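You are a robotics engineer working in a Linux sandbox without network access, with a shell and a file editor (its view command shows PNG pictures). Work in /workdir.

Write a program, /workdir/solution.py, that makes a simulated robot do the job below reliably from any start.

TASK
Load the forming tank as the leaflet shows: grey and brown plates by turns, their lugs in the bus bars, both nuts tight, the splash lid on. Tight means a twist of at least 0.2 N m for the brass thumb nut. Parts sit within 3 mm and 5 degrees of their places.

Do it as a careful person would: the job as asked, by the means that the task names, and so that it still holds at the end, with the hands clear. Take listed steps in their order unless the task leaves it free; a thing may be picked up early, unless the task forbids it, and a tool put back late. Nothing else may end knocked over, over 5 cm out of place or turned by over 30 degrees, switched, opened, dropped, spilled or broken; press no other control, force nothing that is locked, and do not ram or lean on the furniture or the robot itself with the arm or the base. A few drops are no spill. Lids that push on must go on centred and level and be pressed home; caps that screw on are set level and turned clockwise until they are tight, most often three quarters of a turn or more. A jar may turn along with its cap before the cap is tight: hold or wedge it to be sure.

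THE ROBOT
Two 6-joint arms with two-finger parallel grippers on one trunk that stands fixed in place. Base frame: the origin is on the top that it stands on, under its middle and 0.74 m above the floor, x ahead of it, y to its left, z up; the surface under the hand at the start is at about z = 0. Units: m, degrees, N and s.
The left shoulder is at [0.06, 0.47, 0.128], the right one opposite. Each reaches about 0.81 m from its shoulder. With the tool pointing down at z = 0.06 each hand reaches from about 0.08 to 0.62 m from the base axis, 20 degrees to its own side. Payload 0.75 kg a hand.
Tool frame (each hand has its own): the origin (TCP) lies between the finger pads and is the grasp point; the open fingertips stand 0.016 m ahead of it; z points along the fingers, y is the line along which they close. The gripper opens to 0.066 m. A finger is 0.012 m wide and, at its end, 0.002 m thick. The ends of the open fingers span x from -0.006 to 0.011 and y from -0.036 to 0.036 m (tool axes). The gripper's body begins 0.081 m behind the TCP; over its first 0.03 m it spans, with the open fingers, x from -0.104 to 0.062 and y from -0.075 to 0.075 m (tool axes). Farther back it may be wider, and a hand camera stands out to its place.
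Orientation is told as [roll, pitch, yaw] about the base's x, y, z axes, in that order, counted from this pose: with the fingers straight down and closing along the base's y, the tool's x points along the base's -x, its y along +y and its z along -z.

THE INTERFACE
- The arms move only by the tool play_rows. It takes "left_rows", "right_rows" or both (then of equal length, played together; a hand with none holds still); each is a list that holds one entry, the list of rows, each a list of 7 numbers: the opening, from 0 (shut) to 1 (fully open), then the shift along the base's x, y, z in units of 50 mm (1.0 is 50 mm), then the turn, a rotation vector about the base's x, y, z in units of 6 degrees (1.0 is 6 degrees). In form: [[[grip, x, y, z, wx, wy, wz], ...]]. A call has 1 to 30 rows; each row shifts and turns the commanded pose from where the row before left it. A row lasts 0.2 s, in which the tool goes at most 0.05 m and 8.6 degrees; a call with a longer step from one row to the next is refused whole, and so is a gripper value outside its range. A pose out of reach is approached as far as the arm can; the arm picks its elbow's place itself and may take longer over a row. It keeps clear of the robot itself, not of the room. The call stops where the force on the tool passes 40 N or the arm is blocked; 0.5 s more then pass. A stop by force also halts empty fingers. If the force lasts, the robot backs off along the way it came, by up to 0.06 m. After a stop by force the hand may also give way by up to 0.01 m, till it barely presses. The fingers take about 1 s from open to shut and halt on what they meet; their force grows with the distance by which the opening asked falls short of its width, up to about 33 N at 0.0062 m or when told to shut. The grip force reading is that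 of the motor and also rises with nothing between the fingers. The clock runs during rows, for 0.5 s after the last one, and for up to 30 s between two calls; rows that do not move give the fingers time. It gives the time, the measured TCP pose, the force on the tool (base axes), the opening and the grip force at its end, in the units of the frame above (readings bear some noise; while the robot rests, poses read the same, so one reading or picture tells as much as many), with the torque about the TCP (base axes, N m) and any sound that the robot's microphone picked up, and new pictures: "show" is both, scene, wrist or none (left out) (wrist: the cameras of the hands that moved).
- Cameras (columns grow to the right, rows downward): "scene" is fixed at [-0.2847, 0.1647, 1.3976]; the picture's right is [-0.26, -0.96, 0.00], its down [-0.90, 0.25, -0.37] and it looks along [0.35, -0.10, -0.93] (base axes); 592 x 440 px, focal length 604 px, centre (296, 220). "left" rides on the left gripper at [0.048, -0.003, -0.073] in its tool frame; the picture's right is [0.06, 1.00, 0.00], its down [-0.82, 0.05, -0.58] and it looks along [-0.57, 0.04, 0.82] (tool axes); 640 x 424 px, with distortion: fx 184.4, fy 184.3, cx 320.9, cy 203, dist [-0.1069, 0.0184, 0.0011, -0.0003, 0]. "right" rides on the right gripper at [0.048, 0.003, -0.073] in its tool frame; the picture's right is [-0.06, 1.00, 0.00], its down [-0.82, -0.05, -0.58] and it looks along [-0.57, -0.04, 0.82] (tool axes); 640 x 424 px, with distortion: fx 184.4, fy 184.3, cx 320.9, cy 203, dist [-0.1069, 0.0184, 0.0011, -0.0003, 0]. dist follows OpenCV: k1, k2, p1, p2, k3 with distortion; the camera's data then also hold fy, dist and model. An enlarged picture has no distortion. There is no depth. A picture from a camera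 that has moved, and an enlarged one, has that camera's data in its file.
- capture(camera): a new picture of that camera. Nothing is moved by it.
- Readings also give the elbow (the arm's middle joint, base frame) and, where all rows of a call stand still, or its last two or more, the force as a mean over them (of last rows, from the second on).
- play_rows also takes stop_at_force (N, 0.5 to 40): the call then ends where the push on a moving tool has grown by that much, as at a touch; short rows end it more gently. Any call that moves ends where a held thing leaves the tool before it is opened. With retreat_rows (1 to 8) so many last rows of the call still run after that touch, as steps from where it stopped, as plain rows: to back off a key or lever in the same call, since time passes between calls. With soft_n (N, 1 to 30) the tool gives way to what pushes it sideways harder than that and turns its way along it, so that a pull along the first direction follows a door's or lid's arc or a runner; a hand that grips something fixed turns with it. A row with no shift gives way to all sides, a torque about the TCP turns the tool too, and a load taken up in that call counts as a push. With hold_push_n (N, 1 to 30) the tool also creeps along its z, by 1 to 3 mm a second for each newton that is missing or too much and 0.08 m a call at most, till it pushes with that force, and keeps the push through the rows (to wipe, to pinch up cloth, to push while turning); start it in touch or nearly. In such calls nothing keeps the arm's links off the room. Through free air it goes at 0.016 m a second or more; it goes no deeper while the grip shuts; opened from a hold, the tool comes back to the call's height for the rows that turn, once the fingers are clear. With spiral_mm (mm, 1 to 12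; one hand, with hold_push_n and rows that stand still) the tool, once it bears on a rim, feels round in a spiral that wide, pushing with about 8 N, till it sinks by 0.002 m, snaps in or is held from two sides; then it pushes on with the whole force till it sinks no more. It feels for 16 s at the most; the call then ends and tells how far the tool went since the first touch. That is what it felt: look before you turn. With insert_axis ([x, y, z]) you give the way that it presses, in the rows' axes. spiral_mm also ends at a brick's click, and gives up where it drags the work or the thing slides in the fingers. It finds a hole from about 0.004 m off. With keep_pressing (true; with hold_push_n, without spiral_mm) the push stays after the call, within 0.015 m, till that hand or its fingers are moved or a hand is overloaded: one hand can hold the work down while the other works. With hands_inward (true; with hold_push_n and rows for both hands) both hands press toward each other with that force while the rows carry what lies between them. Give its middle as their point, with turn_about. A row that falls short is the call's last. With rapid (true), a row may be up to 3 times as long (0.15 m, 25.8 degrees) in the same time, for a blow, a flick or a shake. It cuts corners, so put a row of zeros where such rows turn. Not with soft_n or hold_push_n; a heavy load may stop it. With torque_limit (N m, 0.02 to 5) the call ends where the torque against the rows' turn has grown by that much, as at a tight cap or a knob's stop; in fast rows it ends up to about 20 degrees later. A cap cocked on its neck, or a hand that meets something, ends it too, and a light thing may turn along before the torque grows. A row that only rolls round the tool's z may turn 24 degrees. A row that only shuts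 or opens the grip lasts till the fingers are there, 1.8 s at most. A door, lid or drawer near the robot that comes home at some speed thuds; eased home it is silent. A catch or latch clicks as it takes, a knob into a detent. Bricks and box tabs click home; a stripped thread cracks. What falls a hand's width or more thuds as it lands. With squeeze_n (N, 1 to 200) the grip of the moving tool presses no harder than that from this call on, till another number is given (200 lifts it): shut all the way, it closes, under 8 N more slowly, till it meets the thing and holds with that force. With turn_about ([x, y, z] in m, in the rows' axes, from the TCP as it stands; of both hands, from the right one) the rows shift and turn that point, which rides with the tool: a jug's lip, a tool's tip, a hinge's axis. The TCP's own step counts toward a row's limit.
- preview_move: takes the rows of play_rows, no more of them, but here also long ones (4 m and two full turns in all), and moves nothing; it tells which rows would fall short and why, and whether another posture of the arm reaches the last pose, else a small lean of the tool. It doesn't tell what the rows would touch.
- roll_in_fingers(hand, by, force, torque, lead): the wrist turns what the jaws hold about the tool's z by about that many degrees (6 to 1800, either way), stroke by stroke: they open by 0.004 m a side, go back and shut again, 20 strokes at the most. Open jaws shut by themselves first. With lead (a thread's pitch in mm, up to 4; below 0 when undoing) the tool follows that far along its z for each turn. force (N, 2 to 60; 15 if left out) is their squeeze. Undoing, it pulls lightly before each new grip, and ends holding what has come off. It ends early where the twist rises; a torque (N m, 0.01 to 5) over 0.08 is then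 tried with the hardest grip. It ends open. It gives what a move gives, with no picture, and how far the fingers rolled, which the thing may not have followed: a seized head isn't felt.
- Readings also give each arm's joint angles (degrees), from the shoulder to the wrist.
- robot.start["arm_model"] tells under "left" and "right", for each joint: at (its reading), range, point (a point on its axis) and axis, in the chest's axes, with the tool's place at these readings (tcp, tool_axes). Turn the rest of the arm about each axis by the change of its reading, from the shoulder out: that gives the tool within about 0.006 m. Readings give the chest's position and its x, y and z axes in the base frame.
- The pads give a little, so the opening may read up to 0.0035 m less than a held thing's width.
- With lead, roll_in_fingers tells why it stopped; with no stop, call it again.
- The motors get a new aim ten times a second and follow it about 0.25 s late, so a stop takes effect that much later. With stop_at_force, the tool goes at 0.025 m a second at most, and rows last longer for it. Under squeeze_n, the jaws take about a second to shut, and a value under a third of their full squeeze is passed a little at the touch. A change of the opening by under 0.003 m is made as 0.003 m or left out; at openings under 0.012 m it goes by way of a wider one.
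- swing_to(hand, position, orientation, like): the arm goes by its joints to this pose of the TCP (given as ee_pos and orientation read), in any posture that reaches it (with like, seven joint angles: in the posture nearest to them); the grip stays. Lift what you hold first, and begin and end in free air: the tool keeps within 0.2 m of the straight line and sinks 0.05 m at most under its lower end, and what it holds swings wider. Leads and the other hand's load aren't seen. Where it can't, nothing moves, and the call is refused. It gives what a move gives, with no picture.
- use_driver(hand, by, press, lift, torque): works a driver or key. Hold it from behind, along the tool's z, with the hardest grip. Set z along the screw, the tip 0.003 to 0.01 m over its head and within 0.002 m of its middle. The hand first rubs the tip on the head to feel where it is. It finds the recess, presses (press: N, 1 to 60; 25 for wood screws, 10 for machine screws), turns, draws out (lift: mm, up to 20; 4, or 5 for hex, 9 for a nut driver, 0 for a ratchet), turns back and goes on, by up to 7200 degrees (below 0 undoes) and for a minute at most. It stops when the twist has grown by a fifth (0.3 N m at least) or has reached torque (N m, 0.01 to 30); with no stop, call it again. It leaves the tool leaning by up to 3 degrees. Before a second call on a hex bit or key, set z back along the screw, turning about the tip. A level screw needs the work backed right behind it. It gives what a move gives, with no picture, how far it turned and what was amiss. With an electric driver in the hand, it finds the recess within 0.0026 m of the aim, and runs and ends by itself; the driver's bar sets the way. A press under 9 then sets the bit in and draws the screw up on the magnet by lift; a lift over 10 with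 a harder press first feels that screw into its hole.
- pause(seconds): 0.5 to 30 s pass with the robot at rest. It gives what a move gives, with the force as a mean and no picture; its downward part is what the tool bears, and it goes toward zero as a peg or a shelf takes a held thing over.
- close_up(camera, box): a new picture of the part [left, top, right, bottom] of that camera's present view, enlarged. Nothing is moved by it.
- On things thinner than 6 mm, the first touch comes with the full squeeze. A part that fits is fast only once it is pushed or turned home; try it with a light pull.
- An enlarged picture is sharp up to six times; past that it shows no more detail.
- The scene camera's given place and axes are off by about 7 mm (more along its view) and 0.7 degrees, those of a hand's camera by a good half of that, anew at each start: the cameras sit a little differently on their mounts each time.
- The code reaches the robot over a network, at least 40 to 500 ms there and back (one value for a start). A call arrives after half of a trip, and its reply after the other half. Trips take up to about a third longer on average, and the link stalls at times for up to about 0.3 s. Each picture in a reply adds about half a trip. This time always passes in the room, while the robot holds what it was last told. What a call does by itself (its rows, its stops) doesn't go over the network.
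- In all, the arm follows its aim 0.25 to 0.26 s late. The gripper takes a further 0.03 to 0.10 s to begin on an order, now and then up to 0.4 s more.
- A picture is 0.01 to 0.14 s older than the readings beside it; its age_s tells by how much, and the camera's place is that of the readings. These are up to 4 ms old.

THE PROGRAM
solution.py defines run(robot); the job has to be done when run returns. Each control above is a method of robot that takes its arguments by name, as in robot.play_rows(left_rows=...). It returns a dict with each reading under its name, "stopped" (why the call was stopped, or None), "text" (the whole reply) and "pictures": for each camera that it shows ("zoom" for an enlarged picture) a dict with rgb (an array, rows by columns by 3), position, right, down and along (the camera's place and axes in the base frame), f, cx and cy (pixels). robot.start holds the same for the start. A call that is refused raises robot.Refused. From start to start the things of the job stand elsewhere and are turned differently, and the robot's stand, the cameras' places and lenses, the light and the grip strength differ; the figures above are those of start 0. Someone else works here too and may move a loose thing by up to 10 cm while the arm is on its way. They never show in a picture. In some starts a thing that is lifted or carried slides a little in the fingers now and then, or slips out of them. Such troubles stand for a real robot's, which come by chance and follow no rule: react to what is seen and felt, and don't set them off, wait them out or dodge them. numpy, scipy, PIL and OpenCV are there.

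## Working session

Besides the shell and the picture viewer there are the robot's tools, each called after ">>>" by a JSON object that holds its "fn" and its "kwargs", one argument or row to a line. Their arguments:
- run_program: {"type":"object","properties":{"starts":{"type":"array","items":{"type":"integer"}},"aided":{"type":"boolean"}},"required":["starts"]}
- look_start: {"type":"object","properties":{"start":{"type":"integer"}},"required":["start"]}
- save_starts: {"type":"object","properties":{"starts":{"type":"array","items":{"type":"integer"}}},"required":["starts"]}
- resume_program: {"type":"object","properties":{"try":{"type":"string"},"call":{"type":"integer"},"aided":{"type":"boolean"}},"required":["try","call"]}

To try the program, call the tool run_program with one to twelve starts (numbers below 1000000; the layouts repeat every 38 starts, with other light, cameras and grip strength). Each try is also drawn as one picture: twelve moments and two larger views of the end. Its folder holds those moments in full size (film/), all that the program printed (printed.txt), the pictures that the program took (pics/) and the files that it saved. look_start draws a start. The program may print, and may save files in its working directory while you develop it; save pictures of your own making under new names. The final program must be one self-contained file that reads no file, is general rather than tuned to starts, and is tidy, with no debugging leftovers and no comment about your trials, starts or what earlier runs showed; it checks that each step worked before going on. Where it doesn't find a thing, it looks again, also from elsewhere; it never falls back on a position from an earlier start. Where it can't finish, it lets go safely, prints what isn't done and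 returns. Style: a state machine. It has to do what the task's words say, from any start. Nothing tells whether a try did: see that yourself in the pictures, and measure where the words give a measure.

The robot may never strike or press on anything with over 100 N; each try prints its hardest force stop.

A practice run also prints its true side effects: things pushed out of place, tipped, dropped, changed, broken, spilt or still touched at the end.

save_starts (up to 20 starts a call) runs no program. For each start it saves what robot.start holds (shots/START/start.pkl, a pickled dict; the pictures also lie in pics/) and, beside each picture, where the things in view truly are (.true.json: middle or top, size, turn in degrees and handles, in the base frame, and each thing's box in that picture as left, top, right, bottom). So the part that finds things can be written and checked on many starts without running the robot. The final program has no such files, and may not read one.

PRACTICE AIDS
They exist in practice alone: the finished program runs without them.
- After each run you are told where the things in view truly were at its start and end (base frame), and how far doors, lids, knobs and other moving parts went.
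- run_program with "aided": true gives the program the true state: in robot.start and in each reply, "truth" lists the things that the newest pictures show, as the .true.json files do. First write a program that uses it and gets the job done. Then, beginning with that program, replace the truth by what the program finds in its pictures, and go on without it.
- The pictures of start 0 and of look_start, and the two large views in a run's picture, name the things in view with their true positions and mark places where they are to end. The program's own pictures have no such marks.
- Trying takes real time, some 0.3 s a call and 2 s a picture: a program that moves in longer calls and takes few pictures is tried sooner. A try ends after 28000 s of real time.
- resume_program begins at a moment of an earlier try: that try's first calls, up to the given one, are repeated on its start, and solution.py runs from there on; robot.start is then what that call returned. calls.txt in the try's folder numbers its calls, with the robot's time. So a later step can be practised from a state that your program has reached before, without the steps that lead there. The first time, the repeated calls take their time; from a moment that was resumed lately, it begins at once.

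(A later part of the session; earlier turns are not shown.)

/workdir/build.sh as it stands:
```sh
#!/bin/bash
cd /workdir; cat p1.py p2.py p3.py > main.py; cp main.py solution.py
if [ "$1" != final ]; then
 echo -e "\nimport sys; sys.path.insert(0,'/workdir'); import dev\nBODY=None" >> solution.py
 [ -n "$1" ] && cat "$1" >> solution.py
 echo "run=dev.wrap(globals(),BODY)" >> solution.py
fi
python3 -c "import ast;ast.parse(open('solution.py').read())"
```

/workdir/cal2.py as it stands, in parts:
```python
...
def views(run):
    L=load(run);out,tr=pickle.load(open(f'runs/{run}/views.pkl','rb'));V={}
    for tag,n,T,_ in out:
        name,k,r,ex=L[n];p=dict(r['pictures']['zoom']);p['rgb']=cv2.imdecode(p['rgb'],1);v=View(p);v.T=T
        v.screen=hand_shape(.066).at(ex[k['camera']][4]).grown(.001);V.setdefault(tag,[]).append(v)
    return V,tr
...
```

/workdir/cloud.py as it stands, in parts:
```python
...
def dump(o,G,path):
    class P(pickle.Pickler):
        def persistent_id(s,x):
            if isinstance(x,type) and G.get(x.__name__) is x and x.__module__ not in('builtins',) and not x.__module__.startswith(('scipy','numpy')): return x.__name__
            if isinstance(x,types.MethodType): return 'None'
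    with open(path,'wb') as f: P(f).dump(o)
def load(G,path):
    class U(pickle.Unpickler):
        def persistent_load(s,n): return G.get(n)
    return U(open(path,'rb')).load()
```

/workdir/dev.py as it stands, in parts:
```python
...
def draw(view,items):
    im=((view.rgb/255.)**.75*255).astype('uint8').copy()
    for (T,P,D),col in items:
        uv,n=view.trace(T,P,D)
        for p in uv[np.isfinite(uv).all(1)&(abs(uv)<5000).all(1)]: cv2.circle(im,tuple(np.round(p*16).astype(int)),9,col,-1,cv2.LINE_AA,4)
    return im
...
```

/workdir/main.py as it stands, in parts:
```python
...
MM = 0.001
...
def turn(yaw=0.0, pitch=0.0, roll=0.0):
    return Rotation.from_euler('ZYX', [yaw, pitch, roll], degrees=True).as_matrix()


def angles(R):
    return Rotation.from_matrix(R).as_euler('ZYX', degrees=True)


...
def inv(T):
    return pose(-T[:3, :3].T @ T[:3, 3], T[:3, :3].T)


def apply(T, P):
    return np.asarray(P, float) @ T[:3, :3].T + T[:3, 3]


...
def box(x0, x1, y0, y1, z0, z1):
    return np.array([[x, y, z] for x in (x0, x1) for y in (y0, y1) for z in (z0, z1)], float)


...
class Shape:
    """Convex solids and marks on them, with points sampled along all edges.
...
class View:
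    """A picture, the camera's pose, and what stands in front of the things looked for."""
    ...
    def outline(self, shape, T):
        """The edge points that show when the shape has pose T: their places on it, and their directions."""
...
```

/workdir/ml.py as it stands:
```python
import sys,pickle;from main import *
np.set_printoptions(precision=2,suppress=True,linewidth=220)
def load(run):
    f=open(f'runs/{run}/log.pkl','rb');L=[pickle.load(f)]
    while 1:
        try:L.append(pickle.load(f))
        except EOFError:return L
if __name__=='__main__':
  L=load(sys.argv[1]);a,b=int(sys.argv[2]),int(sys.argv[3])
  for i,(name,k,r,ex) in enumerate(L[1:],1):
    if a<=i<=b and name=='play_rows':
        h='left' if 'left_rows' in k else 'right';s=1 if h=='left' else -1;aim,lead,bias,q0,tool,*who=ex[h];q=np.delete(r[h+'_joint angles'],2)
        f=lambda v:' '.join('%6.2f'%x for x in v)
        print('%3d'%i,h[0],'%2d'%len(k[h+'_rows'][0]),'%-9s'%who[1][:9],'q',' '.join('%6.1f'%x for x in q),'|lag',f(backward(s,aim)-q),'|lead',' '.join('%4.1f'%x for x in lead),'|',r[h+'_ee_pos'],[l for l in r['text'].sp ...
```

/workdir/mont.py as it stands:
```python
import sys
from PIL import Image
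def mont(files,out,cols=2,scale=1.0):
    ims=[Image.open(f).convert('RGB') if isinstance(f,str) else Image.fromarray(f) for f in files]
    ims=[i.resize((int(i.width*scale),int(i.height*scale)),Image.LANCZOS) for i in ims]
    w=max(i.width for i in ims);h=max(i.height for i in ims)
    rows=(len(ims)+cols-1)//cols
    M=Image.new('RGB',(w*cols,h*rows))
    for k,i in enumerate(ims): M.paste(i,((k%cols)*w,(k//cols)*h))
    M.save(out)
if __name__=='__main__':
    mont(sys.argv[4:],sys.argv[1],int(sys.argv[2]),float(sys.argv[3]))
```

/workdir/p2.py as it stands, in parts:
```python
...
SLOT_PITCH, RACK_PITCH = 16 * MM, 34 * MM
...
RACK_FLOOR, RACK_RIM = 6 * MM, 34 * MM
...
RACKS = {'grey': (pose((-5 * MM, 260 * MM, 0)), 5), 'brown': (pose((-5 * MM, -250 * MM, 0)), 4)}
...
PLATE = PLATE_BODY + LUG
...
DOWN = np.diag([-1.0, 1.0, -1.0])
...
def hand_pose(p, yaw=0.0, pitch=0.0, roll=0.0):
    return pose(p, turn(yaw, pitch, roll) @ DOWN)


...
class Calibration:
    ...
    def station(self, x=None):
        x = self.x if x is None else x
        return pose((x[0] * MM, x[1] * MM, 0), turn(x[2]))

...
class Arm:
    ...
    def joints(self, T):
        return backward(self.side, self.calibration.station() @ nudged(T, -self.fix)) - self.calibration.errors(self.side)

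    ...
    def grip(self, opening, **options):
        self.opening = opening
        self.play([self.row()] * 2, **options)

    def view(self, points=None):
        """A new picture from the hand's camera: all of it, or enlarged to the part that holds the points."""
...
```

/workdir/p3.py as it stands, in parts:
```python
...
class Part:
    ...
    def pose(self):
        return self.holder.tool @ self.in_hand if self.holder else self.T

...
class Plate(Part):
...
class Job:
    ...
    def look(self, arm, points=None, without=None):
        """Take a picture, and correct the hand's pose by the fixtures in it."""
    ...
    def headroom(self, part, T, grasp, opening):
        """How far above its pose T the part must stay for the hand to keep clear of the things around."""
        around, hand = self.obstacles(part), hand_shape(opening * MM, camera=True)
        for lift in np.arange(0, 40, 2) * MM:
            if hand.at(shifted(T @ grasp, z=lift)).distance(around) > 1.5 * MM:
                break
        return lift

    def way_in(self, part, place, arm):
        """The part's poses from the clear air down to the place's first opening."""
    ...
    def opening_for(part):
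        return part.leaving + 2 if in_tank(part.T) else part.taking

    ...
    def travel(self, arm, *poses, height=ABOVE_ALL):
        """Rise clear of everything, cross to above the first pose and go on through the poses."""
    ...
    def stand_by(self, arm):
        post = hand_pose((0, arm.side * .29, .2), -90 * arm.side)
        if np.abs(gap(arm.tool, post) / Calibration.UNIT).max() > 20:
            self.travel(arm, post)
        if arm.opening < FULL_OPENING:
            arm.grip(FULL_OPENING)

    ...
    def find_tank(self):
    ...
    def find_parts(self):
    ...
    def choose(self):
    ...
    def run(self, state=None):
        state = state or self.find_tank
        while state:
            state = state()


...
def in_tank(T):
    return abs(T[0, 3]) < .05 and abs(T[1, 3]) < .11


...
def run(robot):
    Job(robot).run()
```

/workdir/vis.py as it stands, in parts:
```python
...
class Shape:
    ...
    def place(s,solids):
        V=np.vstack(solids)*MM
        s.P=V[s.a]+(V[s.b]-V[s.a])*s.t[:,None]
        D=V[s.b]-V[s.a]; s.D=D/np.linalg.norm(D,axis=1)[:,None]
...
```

```bash
cd /workdir && cat > pl.py <<'E'
import json,glob,pickle,sys,time,main;from main import *
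np.set_printoptions(precision=1,suppress=True,linewidth=220)
def truth(s):
    T={}
    for f in glob.glob(f'shots/{s}/pics/*.true.json'):
        for t in json.load(open(f))['things']: T[t['name'],tuple(t['centre'])]=t
    return list(T.values())
def setup(s):
    class R: start=pickle.load(open(f'shots/{s}/start.pkl','rb'))
    job=Job(R);tr=truth(s)
    P=np.array([t['centre'] for t in tr if 'positive' in t['name']]);N=np.array([t['centre'] for t in tr if 'negative' in t['name']])
    y=(P[:,1].mean()+.25) if len(P)==4 else N[:,1].mean()-.26
    job.calibration.x[:2]=(P if len(P) else N)[0,0]*1e3+5,round((y*1e3-30)/50)*50+30
    W=inv(job.calibration.station());nuts=iter(job.parts[3:5])
    for t in tr:
        T=W@pose((*t['centre'][:2],0),turn(t['yaw']))
        if 'bar' in t['name']: job.parts[t['name'][0]=='r'].T=T
        if 'lid' in t['name']: job.parts[2].T=T
        if 'nut' in t['name']: next(nuts).T=T
    for c,(rack,n) in RACKS.items():
        job.parts+=[Plate(c,PLATE,rack@pose((0,(k-(n-1)/2)*RACK_PITCH,RACK_FLOOR),turn(180*((k+(c=='brown'))%2)))) for k in range(n)]
    return job
if __name__=='__main__':
  main.print=lambda *a:None
  for s in map(int,sys.argv[2:]):
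    job=setup(s);out=[];t=time.time()
    if sys.argv[1]=='l':
        for p in job.places[:9]:
            p.done=True;p.part=next(q for q in job.parts if q.colour==p.colour and not in_tank(q.T));p.part.T=p.T
    while 1:
        try: st=job.choose()
        except Trouble as e:
            out.append('!!'+str(e));next(p for p in job.places if not p.done).done=True;continue
        if st==job.finish:break
        if st==job.search: out.append('missing');next(p for p in job.places if not p.done).done=True
        if st==job.tighten: next(p for p in job.places if not p.done).done=True
        if st==job.fetch:
            m=job.move;a=angles((m.place.T@m.grasp)[:3,:3]@DOWN)
            T=m.part.T@pose(R=turn(m.spin))
            out.append('%s>%s t%d c%d h%d/%d e%d'%(m.arm.name[0],m.place.name.split()[-1] if 'slot' in m.place.name else m.place.colour,-a[1],m.cost,1e3*job.headroom(m.part,T,m.grasp,job.opening_for(m.part)),1e3*job.headroom(m.part,m.place.T,m.grasp,m.part.leaving),m.arm.joints(job.way_in(m.part,m.place,m.arm)[-1]@m.grasp)[2]))
            for p in job.places:
                if p.part is m.part:p.part=None
            m.part.T=m.place.T;m.part.loose=False;m.place.part=m.part
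    print(s,job.calibration.x[:2],' | '.join(out),'%.0fs'%(time.time()-t),flush=True)
E
(python3 pl.py a 0 5 1 > /tmp/o1 2>&1 & python3 pl.py a 2 13 10 > /tmp/o2 2>&1; wait); cat /tmp/o1 /tmp/o2
```

```text
0 [310.  30.] l>9 t28 c32 h4/22 e45 | l>7 t10 c3 h0/0 e46 | l>5 t0 c0 h0/0 e52 | l>3 t0 c1 h0/0 e63 | l>1 t0 c5 h0/10 e73 | r>8 t0 c1 h0/2 e46 | l>2 t0 c12 h4/2 e68 | r>4 t28 c14 h0/8 e41 | r>6 t19 c9 h0/6 e50 | r>8 t0 c3 h0/2 e46 | l>blue t0 c0 h0/0 e51 | r>red t9 c2 h0/0 e54 | r>brass t33 c17 h0/0 e48 | r>brass t0 c0 h0/0 e72 | l>green t0 c0 h0/0 e53 15s
5 [310. -20.] l>3 t0 c1 h0/0 e43 | r>9 t0 c4 h0/10 e70 | l>7 t36 c30 h6/0 e45 | l>5 t19 c6 h0/0 e47 | l>3 t0 c3 h0/0 e43 | l>1 t0 c5 h0/10 e57 | r>2 t19 c10 h0/6 e43 | r>4 t10 c4 h0/4 e49 | r>6 t0 c2 h0/2 e54 | r>8 t0 c2 h0/2 e65 | r>blue t9 c2 h0/0 e61 | r>red t0 c0 h0/0 e59 | r>brass t24 c13 h0/0 e55 | r>brass t14 c8 h0/0 e100 | r>green t0 c0 h0/0 e48 16s
1 [310. -70.] l>3 t28 c22 h4/0 e46 | r>9 t0 c4 h0/10 e82 | l>3 t28 c22 h4/0 e46 | r>7 t0 c0 h0/0 e75 | l>3 t28 c11 h0/0 e46 | r>5 t0 c0 h0/0 e66 | l>3 t28 c21 h4/0 e46 | l>1 t19 c14 h0/14 e53 | r>2 t0 c1 h0/2 e48 | r>4 t0 c0 h0/2 e61 | r>6 t0 c2 h0/2 e70 | r>8 t0 c2 h0/2 e79 | l>blue t27 c6 h0/0 e55 | r>red t0 c0 h0/0 e75 | r>brass t14 c7 h0/0 e57 | r>brass t0 c0 h0/0 e96 | r>green t9 c2 h0/0 e77 17s
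2 [260. -20.] l>3 t0 c0 h0/0 e55 | r>9 t0 c4 h0/10 e78 | l>7 t28 c22 h4/0 e45 | l>5 t10 c3 h0/0 e47 | l>3 t0 c1 h0/0 e55 | l>1 t0 c5 h0/10 e66 | r>2 t10 c6 h0/4 e43 | r>4 t0 c0 h0/2 e51 | r>6 t0 c2 h0/2 e64 | r>8 t0 c2 h0/2 e74 | l>blue t9 c2 h0/0 e57 | r>red t0 c0 h0/0 e67 | r>brass t14 c8 h0/0 e45 | r>brass t0 c0 h0/0 e91 | r>green t0 c0 h0/0 e59 11s
13 [260.  30.] l>9 t19 c14 h0/18 e47 | l>7 t0 c0 h0/0 e49 | l>5 t0 c0 h0/0 e62 | l>3 t0 c1 h0/0 e72 | l>1 t0 c5 h0/10 e80 | r>8 t0 c0 h0/2 e57 | l>2 t0 c12 h4/2 e76 | r>4 t19 c11 h0/6 e41 | r>6 t0 c4 h0/2 e42 | r>8 t0 c2 h0/2 e57 | l>blue t0 c0 h0/0 e62 | r>red t0 c1 h0/0 e46 | r>brass t24 c15 h0/0 e41 | r>brass t0 c0 h0/0 e79 | l>green t27 c8 h0/0 e92 19s
10 [210.  30.] l>9 t0 c6 h0/10 e41 | l>7 t0 c0 h0/0 e57 | l>5 t0 c0 h0/0 e68 | l>3 t0 c1 h0/0 e78 | l>1 t0 c5 h0/10 e86 | r>6 t0 c0 h0/2 e52 | l>2 t0 c13 h4/2 e82 | r>4 t10 c7 h0/4 e41 | r>6 t0 c1 h0/2 e52 | r>8 t0 c2 h0/2 e64 | l>blue t0 c0 h0/0 e69 | r>red t0 c0 h0/0 e53 | r>brass t24 c12 h0/0 e49 | r>brass t0 c0 h0/0 e84 | !!no grip leads to the splash lid 17s
```

```bash
cd /workdir && cat > b2.py <<'E'
def BODY(job):
    import pickle
    job.find_tank();job.find_parts()
    for p in job.parts: print(p.name,None if p.T is None else (job.calibration.station()@p.T)[:3,3].round(3))
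    L,R=job.arms;out=[]
    if job.calibration.x[0]<230:
      job.travel(R,hand_pose((0,-.2,.17),90,-15))
      for yaw,op in ((0,.066),(0,.03),(-90,.03),(90,.03)):
        L.opening=op;job.travel(L,hand_pose((0,.08,.16),yaw));L.grip(op)
        job.look(L);v=job.look(R);v=R.view(apply(L.tool,box(-110,90,-80,80,-150,20)*MM));out.append((v.n,v.T,L.tool,L.width))
      pickle.dump(out,open('views.pkl','wb'))
      job.stand_by(R);job.stand_by(L)
    for p in job.places[:9]: p.done=True
    job.places[11],job.places[12]=job.places[12],job.places[11]
    job.run(job.choose)
E
./build.sh b2.py
```

```text
(no output)
```

>>> {"fn": "run_program", "kwargs": {
  "starts": [0,10],
  "aided": true
}}

```text
start 0: the program ran to its end; ended at 109 s after 87 calls; force stops 0; side effects: none; picture: runs/012_start0/film.png
truly, at the start (base frame, m): small negative plate middle [0.305, 0.356, 0.058], turned -90.0 degrees; small negative plate middle [0.305, 0.325, 0.058], turned 90.0 degrees; small negative plate middle [0.305, 0.288, 0.058], turned -90.0 degrees; small negative plate middle [0.305, 0.254, 0.058], turned 90.0 degrees; small negative plate middle [0.305, 0.223, 0.058], turned -90.0 degrees; small positive plate middle [0.305, -0.171, 0.058], turned -90.0 degrees; small positive plate middle [0.305, -0.202, 0.058], turned 90.0 degrees; small positive plate middle [0.305, -0.239, 0.058], turned -90.0 degrees; small positive plate middle [0.305, -0.273, 0.058], turned 90.0 degrees; red bus bar middle [0.141, -0.272, 0.008], turned 86.0 degrees; blue bus bar middle [0.059, 0.242, 0.008], turned 88.0 degrees; splash lid middle [0.175, 0.064, 0.02], turned -103.0 degrees; brass thumb nut middle [0.322, -0.344, 0.008], turned 21.0 degrees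; brass thumb nut middle [0.381, -0.378, 0.008], turned 169.0 degrees; tank leaflet middle [0.504, 0.09, 0.133], turned -100.0 degrees
truly, at the end (base frame, m): small negative plate middle [0.305, 0.356, 0.058], turned -90.0 degrees; small negative plate middle [0.305, 0.325, 0.058], turned 90.0 degrees; small negative plate middle [0.305, 0.288, 0.058], turned -90.0 degrees; small negative plate middle [0.305, 0.254, 0.058], turned 90.0 degrees; small negative plate middle [0.305, 0.223, 0.058], turned -90.0 degrees; small positive plate middle [0.305, -0.171, 0.058], turned -90.0 degrees; small positive plate middle [0.305, -0.202, 0.058], turned 90.0 degrees; small positive plate middle [0.305, -0.239, 0.058], turned -90.0 degrees; small positive plate middle [0.305, -0.273, 0.058], turned 90.0 degrees; red bus bar middle [0.283, 0.029, 0.111], turned 90.0 degrees; blue bus bar middle [0.337, 0.029, 0.111], turned 90.0 degrees; splash lid middle [0.175, 0.064, 0.02], turned -103.0 degrees; brass thumb nut middle [0.322, -0.344, 0.008], turned 21.0 degrees; brass thumb nut middle [0.283, -0.061, 0.134], turned -148.0 degrees; tank leaflet middle [0.504, 0.09, 0.133], turned -100.0 degrees
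23 0.  ]
[10 14s] red bar [ 0.14 -0.28 -0.  ]
[10 14s] green lid [ 0.17  0.06 -0.  ]
[10 14s] brass nut [ 0.39 -0.38 -0.  ]
[10 14s] brass nut [ 0.33 -0.34 -0.  ]
[10 14s] grey plate [0.3  0.22 0.01]
[10 14s] grey plate [0.3  0.25 0.01]
[10 14s] grey plate [0.3  0.29 0.01]
[10 14s] grey plate [0.3  0.32 0.01]
[10 14s] grey plate [0.3  0.36 0.01]
[10 14s] brown plate [ 0.31 -0.27  0.01]
[10 14s] brown plate [ 0.31 -0.24  0.01]
[10 14s] brown plate [ 0.31 -0.2   0.01]
[10 14s] brown plate [ 0.31 -0.17  0.01]
[10 14s] MOVE left blue bar -> blue bar 0.3 [-90.   0.   0.] 0
[15 24s] grip 0.0159 [-0.4  0.7  0.9 -0.  -0.  -0.4]
[16 29s] carried 0.0159
[18 29s] miss [-2.5  4.8 10.4 -0.1  0.2  0.5]
[22 34s] settled [ 0.3 -0.1 -3.7  0.1  0.1 -0.2]
[24 34s] miss [ 0.8  0.7 -3.4  0.1 -0.1 -0. ]
[26 37s] settled [-0.5 -0.3  1.6 -0.2  0.   0. ]
[28 37s] miss [-0.6 -0.6  1.8 -0.2  0.4  0. ]
[29 40s] lower 0.12000000000000001 [-0.5 -0.7 -2.5  0.2 -0.   0.2] [  8.  -12.8  -2.3]
[30 41s] lower 0.101 [-0.2 -0.4  2.6 -0.  -0.3  0.1] [  6.7 -11.4   0. ]
[32 41s] before release [-0.6 -0.5  0.7 -0.2 -0.4  0.1] 0.10200000000000001
[36 46s] CHECK 0.86 [-0.6 -0.1  1.1 -0.1 -0.1 -0.1]
[36 46s] MOVE right red bar -> red bar 2.0 [ 90. -10.   0.] 0
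[42 56s] grip 0.0159 [-0.7 -0.9  0.2 -0.3  0.  -0.1]
[43 61s] carried 0.0159
[45 61s] miss [ 0.8  1.5  4.5  0.1 -0.4 -0.4]
[49 66s] settled [ 0.9  0.8  0.2  0.2 -0.1 -0.1]
[51 66s] miss [ 0.7  0.9 -0.2  0.1  0.4 -0.3]
[55 72s] settled [-1.2  0.5 -1.1 -0.   0.3 -0.1]
[57 72s] miss [-0.3  0.2 -0.6 -0.1 -0.1 -0.2]
[58 74s] lower 0.12000000000000001 [-0.1  0.4 -0.3  0.1 -0.2  0.1] [ 7.8 13.4 -2.3]
[59 76s] lower 0.101 [ 0.4 -0.2  5.1  0.3 -0.3 -0. ] [ 1.   2.5 -1.3]
[61 76s] before release [-0.1 -1.4  2.5 -0.4 -0.   0.3] 0.10200000000000001
[65 81s] CHECK 0.79 [ 0.1 -0.1 -0.3  0.5  0.   0.4]
[65 81s] MOVE right brass nut -> nut on the red bar 0.0 [60.  0.  0.] 90
[71 92s] grip 0.0231 [-0.4  0.5  1.   0.1  0.2 -0.2]
[72 96s] carried 0.0231
[74 96s] miss [-3.5  0.6  7.1  0.3  0.5  0.3]
[78 101s] settled [ 0.5 -0.2 -1.7 -0.   0.  -0.1]
[80 101s] miss [ 0.3 -0.1 -1.7 -0.1 -0.1 -0.1]
[81 104s] lower 0.12000000000000001 [ 0.4  0.1  5.5  0.1 -0.3  0.1] [ 0.6  0.4 13.7]
[83 104s] before release [ 0.3  0.   7.6  0.3 -0.2  0.1] 0.11800000000000001
[87 109s] CHECK 0.86 [-0.3  0.1  8.5  0.1  0.1 -0. ]
real 180 s, in calls 161 s, cpu 18 s, calls 87, cal [308.12  28.12   0.49  -0.98  -0.19   0.34   1.65   1.65  -2.07   2.1    0.18  -0.26  -4.86  -0.42   2.07]

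start 10: the program ran to its end; ended at 127 s after 99 calls; force stops 0; side effects: ft bar red is still touched; picture: runs/012_start10/film.png
truly, at the start (base frame, m): small negative plate middle [0.205, 0.357, 0.058], turned -90.0 degrees; small negative plate middle [0.205, 0.325, 0.058], turned 90.0 degrees; small negative plate middle [0.205, 0.289, 0.058], turned -90.0 degrees; small negative plate middle [0.205, 0.255, 0.058], turned 90.0 degrees; small negative plate middle [0.205, 0.223, 0.058], turned -90.0 degrees; small positive plate middle [0.205, -0.17, 0.058], turned -90.0 degrees; small positive plate middle [0.205, -0.202, 0.058], turned 90.0 degrees; small positive plate middle [0.205, -0.238, 0.058], turned -90.0 degrees; small positive plate middle [0.205, -0.272, 0.058], turned 90.0 degrees; red bus bar middle [0.05, -0.216, 0.008], turned -58.0 degrees; blue bus bar middle [0.007, 0.254, 0.008], turned -47.0 degrees; splash lid middle [0.108, -0.011, 0.02], turned -81.0 degrees; brass thumb nut middle [0.257, -0.344, 0.008], turned -59.0 degrees; brass thumb nut middle [0.307, -0.339, 0.008], turned 19.0 degrees; tank leaflet middle [0.421, -0.047, 0.133], turned -104.0 degrees
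truly, at the end (base frame, m): small negative plate middle [0.205, 0.357, 0.058], turned -90.0 degrees; small negative plate middle [0.205, 0.325, 0.058], turned 90.0 degrees; small negative plate middle [0.205, 0.289, 0.058], turned -90.0 degrees; small negative plate middle [0.205, 0.255, 0.058], turned 90.0 degrees; small negative plate middle [0.205, 0.223, 0.058], turned -90.0 degrees; small positive plate middle [0.205, -0.17, 0.058], turned -90.0 degrees; small positive plate middle [0.205, -0.202, 0.058], turned 90.0 degrees; small positive plate middle [0.205, -0.238, 0.058], turned -90.0 degrees; small positive plate middle [0.205, -0.272, 0.058], turned 90.0 degrees; red bus bar middle [0.184, 0.03, 0.143], turned -90.0 degrees; blue bus bar middle [0.237, 0.03, 0.111], turned -90.0 degrees; splash lid middle [0.108, -0.011, 0.02], turned -81.0 degrees; brass thumb nut middle [0.307, -0.339, 0.008], turned 19.0 degrees; tank leaflet middle [0.421, -0.047, 0.133], turned -104.0 degrees
late [0.2  0.32 0.01]
[10 13s] grey plate [0.2  0.36 0.01]
[10 13s] brown plate [ 0.21 -0.27  0.01]
[10 13s] brown plate [ 0.21 -0.24  0.01]
[10 13s] brown plate [ 0.21 -0.2   0.01]
[10 13s] brown plate [ 0.21 -0.17  0.01]
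[34 52s] MOVE left blue bar -> blue bar 0.0 [-90.   0.   0.] 0
[40 61s] grip 0.0158 [-1.6 -2.7  0.  -0.2  0.2 -0. ]
[41 66s] carried 0.0158
[43 66s] miss [ 1.2  2.7  4.3  0.7  0.1 -0.1]
[46 70s] settled [ 0.   0.1  0.1  0.1 -0.  -0. ]
[48 70s] miss [-0.3  0.5  0.5  0.1 -0.4  0. ]
[49 73s] lower 0.12000000000000001 [ 0.7 -0.6  0.3 -0.3 -0.2  0.1] [ 0.7  0.5 -1.7]
[50 75s] lower 0.101 [ 0.1 -0.3  2.3 -0.5 -0.2 -0. ] [0.4 0.3 4. ]
[52 75s] before release [ 0.7 -0.2  0.5 -0.1 -1.   0. ] 0.10200000000000001
[56 80s] CHECK 0.87 [ 0.2  0.   2.2  0.6  0.2 -0.1]
[56 80s] MOVE right red bar -> red bar 0.0 [90.  0.  0.] 0
[62 91s] grip 0.0158 [-2.2 -2.2  0.  -0.3 -0.   0.2]
[63 96s] carried 0.0158
[65 96s] miss [ 3.9 -3.8  6.4  2.2  0.2  0.6]
[69 101s] settled [-0.6  0.9 -1.6 -0.   0.   0.1]
[71 101s] miss [-1.1 -0.1 -0.9 -0.1  4.5  0. ]
[73 105s] settled [-0.2 -0.2  0.7  0.2  0.1 -0.1]
[75 105s] miss [ 0.7 -0.1  3.6 -1.2 -4.1 -0.2]
[77 108s] settled [-0.5  0.2 -0.1  0.1 -0.1  0.3]
[79 108s] miss [-0.5 -0.8 -0.1  0.2 -0.6  0.5]
[82 112s] settled [ 0.2  0.4 -1.7 -0.1  0.1  0.2]
[84 112s] miss [-0.6  1.1 -1.8 -0.3  4.  -0. ]
[87 117s] settled [ 0.2 -0.2  1.8  0.1 -0.  -0.2]
[89 117s] miss [ 0.7  0.1  1.3  0.3 -3.9 -0.1]
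[93 122s] settled [-1.6  0.9 -0.2  0.   0.2  0.1]
[95 122s] miss [-2.4  0.4  0.3 -0.   4.8  0. ]
[99 127s] settled [ 0.  -0.7 -0.3 -0.3 -0.1 -0.1]
Traceback (most recent call last):
  File "/workdir/dev.py", line 73, in run
    (body or G['Job'].run)(job)
    ~~~~~~~~~~~~~~~~~~~~~~^^^^^
  File "solution.py", line 1133, in BODY
    job.run(job.choose)
    ~~~~~~~^^^^^^^^^^^^
  File "solution.py", line 1097, in run
    state = state()
  File "/workdir/dev.py", line 68, in g
    def g(s,*a,**k): save(name);return f(s,*a,**k)
                                       ~^^^^^^^^^^
  File "solution.py", line 1061, in insert
    self.line_up(part, at_height(place.T, mouth + 5 * MM))
    ~~~~~~~~~~~~^^^^^^^^^^^^^^^^^^^^^^^^^^^^^^^^^^^^^^^^^^
  File "solution.py", line 929, in line_up
    raise Trouble(f'the {part.name} cannot be lined up')
<run_path>.Trouble: the red bar cannot be lined up
real 201 s, in calls 180 s, cpu 19 s, calls 99, cal [211.52  33.    -0.04  -0.07  -0.43   0.62  -0.43  -0.21  -0.86  -0.8    0.25  -1.04   2.44   0.32   1.28]
```

```bash
cd /workdir && grep -E "^(7[01]|7[45]|78|79) " runs/012_start10/fits.txt | cut -c1-200; python3 mont.py v/a.png 3 0.9 runs/012_start10/fits/00{70,71,74,75}.jpg runs/012_start0/fits/00{79,80}.jpg; cat > c5.py <<'E'
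from cal2 import *
L=load('012_start10');out=pickle.load(open('runs/012_start10/views.pkl','rb'));fs=[]
for n,T,tool,w in out:
    p=dict(L[n][2]['pictures']['zoom']);p['rgb']=cv2.imdecode(p['rgb'],1);v=View(p);v.T=T
    S=Shape([box(-104,62,-75,75,-111,-81),box(30,80,-25,25,-110,-60)]+[(part + (0, w / MM / 2, 0)) * (1, s, 1) for part in [np.vstack([box(-1.5, 8.5, 0, 2, 16, 16), box(-23.5, 20.5, 6, 29, -45, -45)])] for s in (-1, 1)],spacing=1.5)
    v.rgb=((v.rgb/255.)**.6*255).astype('uint8')
    cv2.imwrite(f'/tmp/h{n}.png',dev.draw(v,[((tool,*v.outline(S,tool)),(255,0,255))])[...,::-1]);fs.append(f'/tmp/h{n}.png')
subprocess.run(['python3','mont.py','v/b.png','2','1.2']+fs)
E
python3 c5.py
```

```text
70 look<watch [70] [0.73] [877] x [-0.84  0.18 -0.11  0.01  0.06 -0.  ] sig [1.94 1.46 2.42 0.43 0.43 0.43] left [0.29 0.22 0.31 0.08 0.2  0.06] 0.4s
71 look<watch [71] [0.64] [976] x [ 0.19 -0.24 -0.02 -0.02  0.09 -0.  ] sig [1.68 1.47 2.15 0.43 0.43 0.43] left [0.29 0.5  0.5  0.05 0.15 0.03] 0.3s
71 measure<watch [70, 71] [0.77 0.72] [176, 309] x [-0.71  0.78  0.64  4.6   0.05 -0.07] sig [3.  1.  2.5 2.  2.5 1. ] left [0.31 0.08 0.17 0.57 0.1  0.06] 0.2s
74 look<watch [74] [0.7] [1033] x [ 0.18 -0.4  -1.   -0.04  0.08  0.03] sig [1.79 1.45 2.28 0.43 0.43 0.43] left [0.28 0.21 0.29 0.08 0.19 0.05] 0.3s
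75 look<watch [75] [0.64] [1013] x [ 0.   -0.24 -0.08 -0.   -0.02 -0.01] sig [1.61 1.46 2.1  0.43 0.43 0.43] left [0.28 0.5  0.48 0.05 0.15 0.03] 0.3s
75 measure<watch [74, 75] [0.73 0.59] [118, 278] x [-0.1  -0.62  1.87 -4.09  1.45 -0.08] sig [3.  1.  2.5 2.  2.5 1. ] left [0.31 0.1  0.17 0.61 0.1  0.08] 0.2s
78 look<watch [78] [0.74] [822] x [ 0.15  0.5   0.2  -0.06 -0.17 -0.06] sig [1.71 1.44 2.22 0.43 0.42 0.43] left [0.3  0.22 0.31 0.08 0.2  0.06] 0.3s
79 look<watch [79] [0.65] [984] x [ 0.04 -0.18 -0.12 -0.01  0.03 -0.01] sig [1.56 1.45 2.07 0.42 0.43 0.43] left [0.29 0.5  0.49 0.05 0.15 0.03] 0.3s
79 measure<watch [78, 79] [0.72 0.61] [118, 304] x [-0.49 -0.15  0.16 -0.69 -0.05  0.18] sig [3.  1.  2.5 2.  2.5 1. ] left [0.32 0.11 0.15 0.62 0.07 0.07] 0.2s
```

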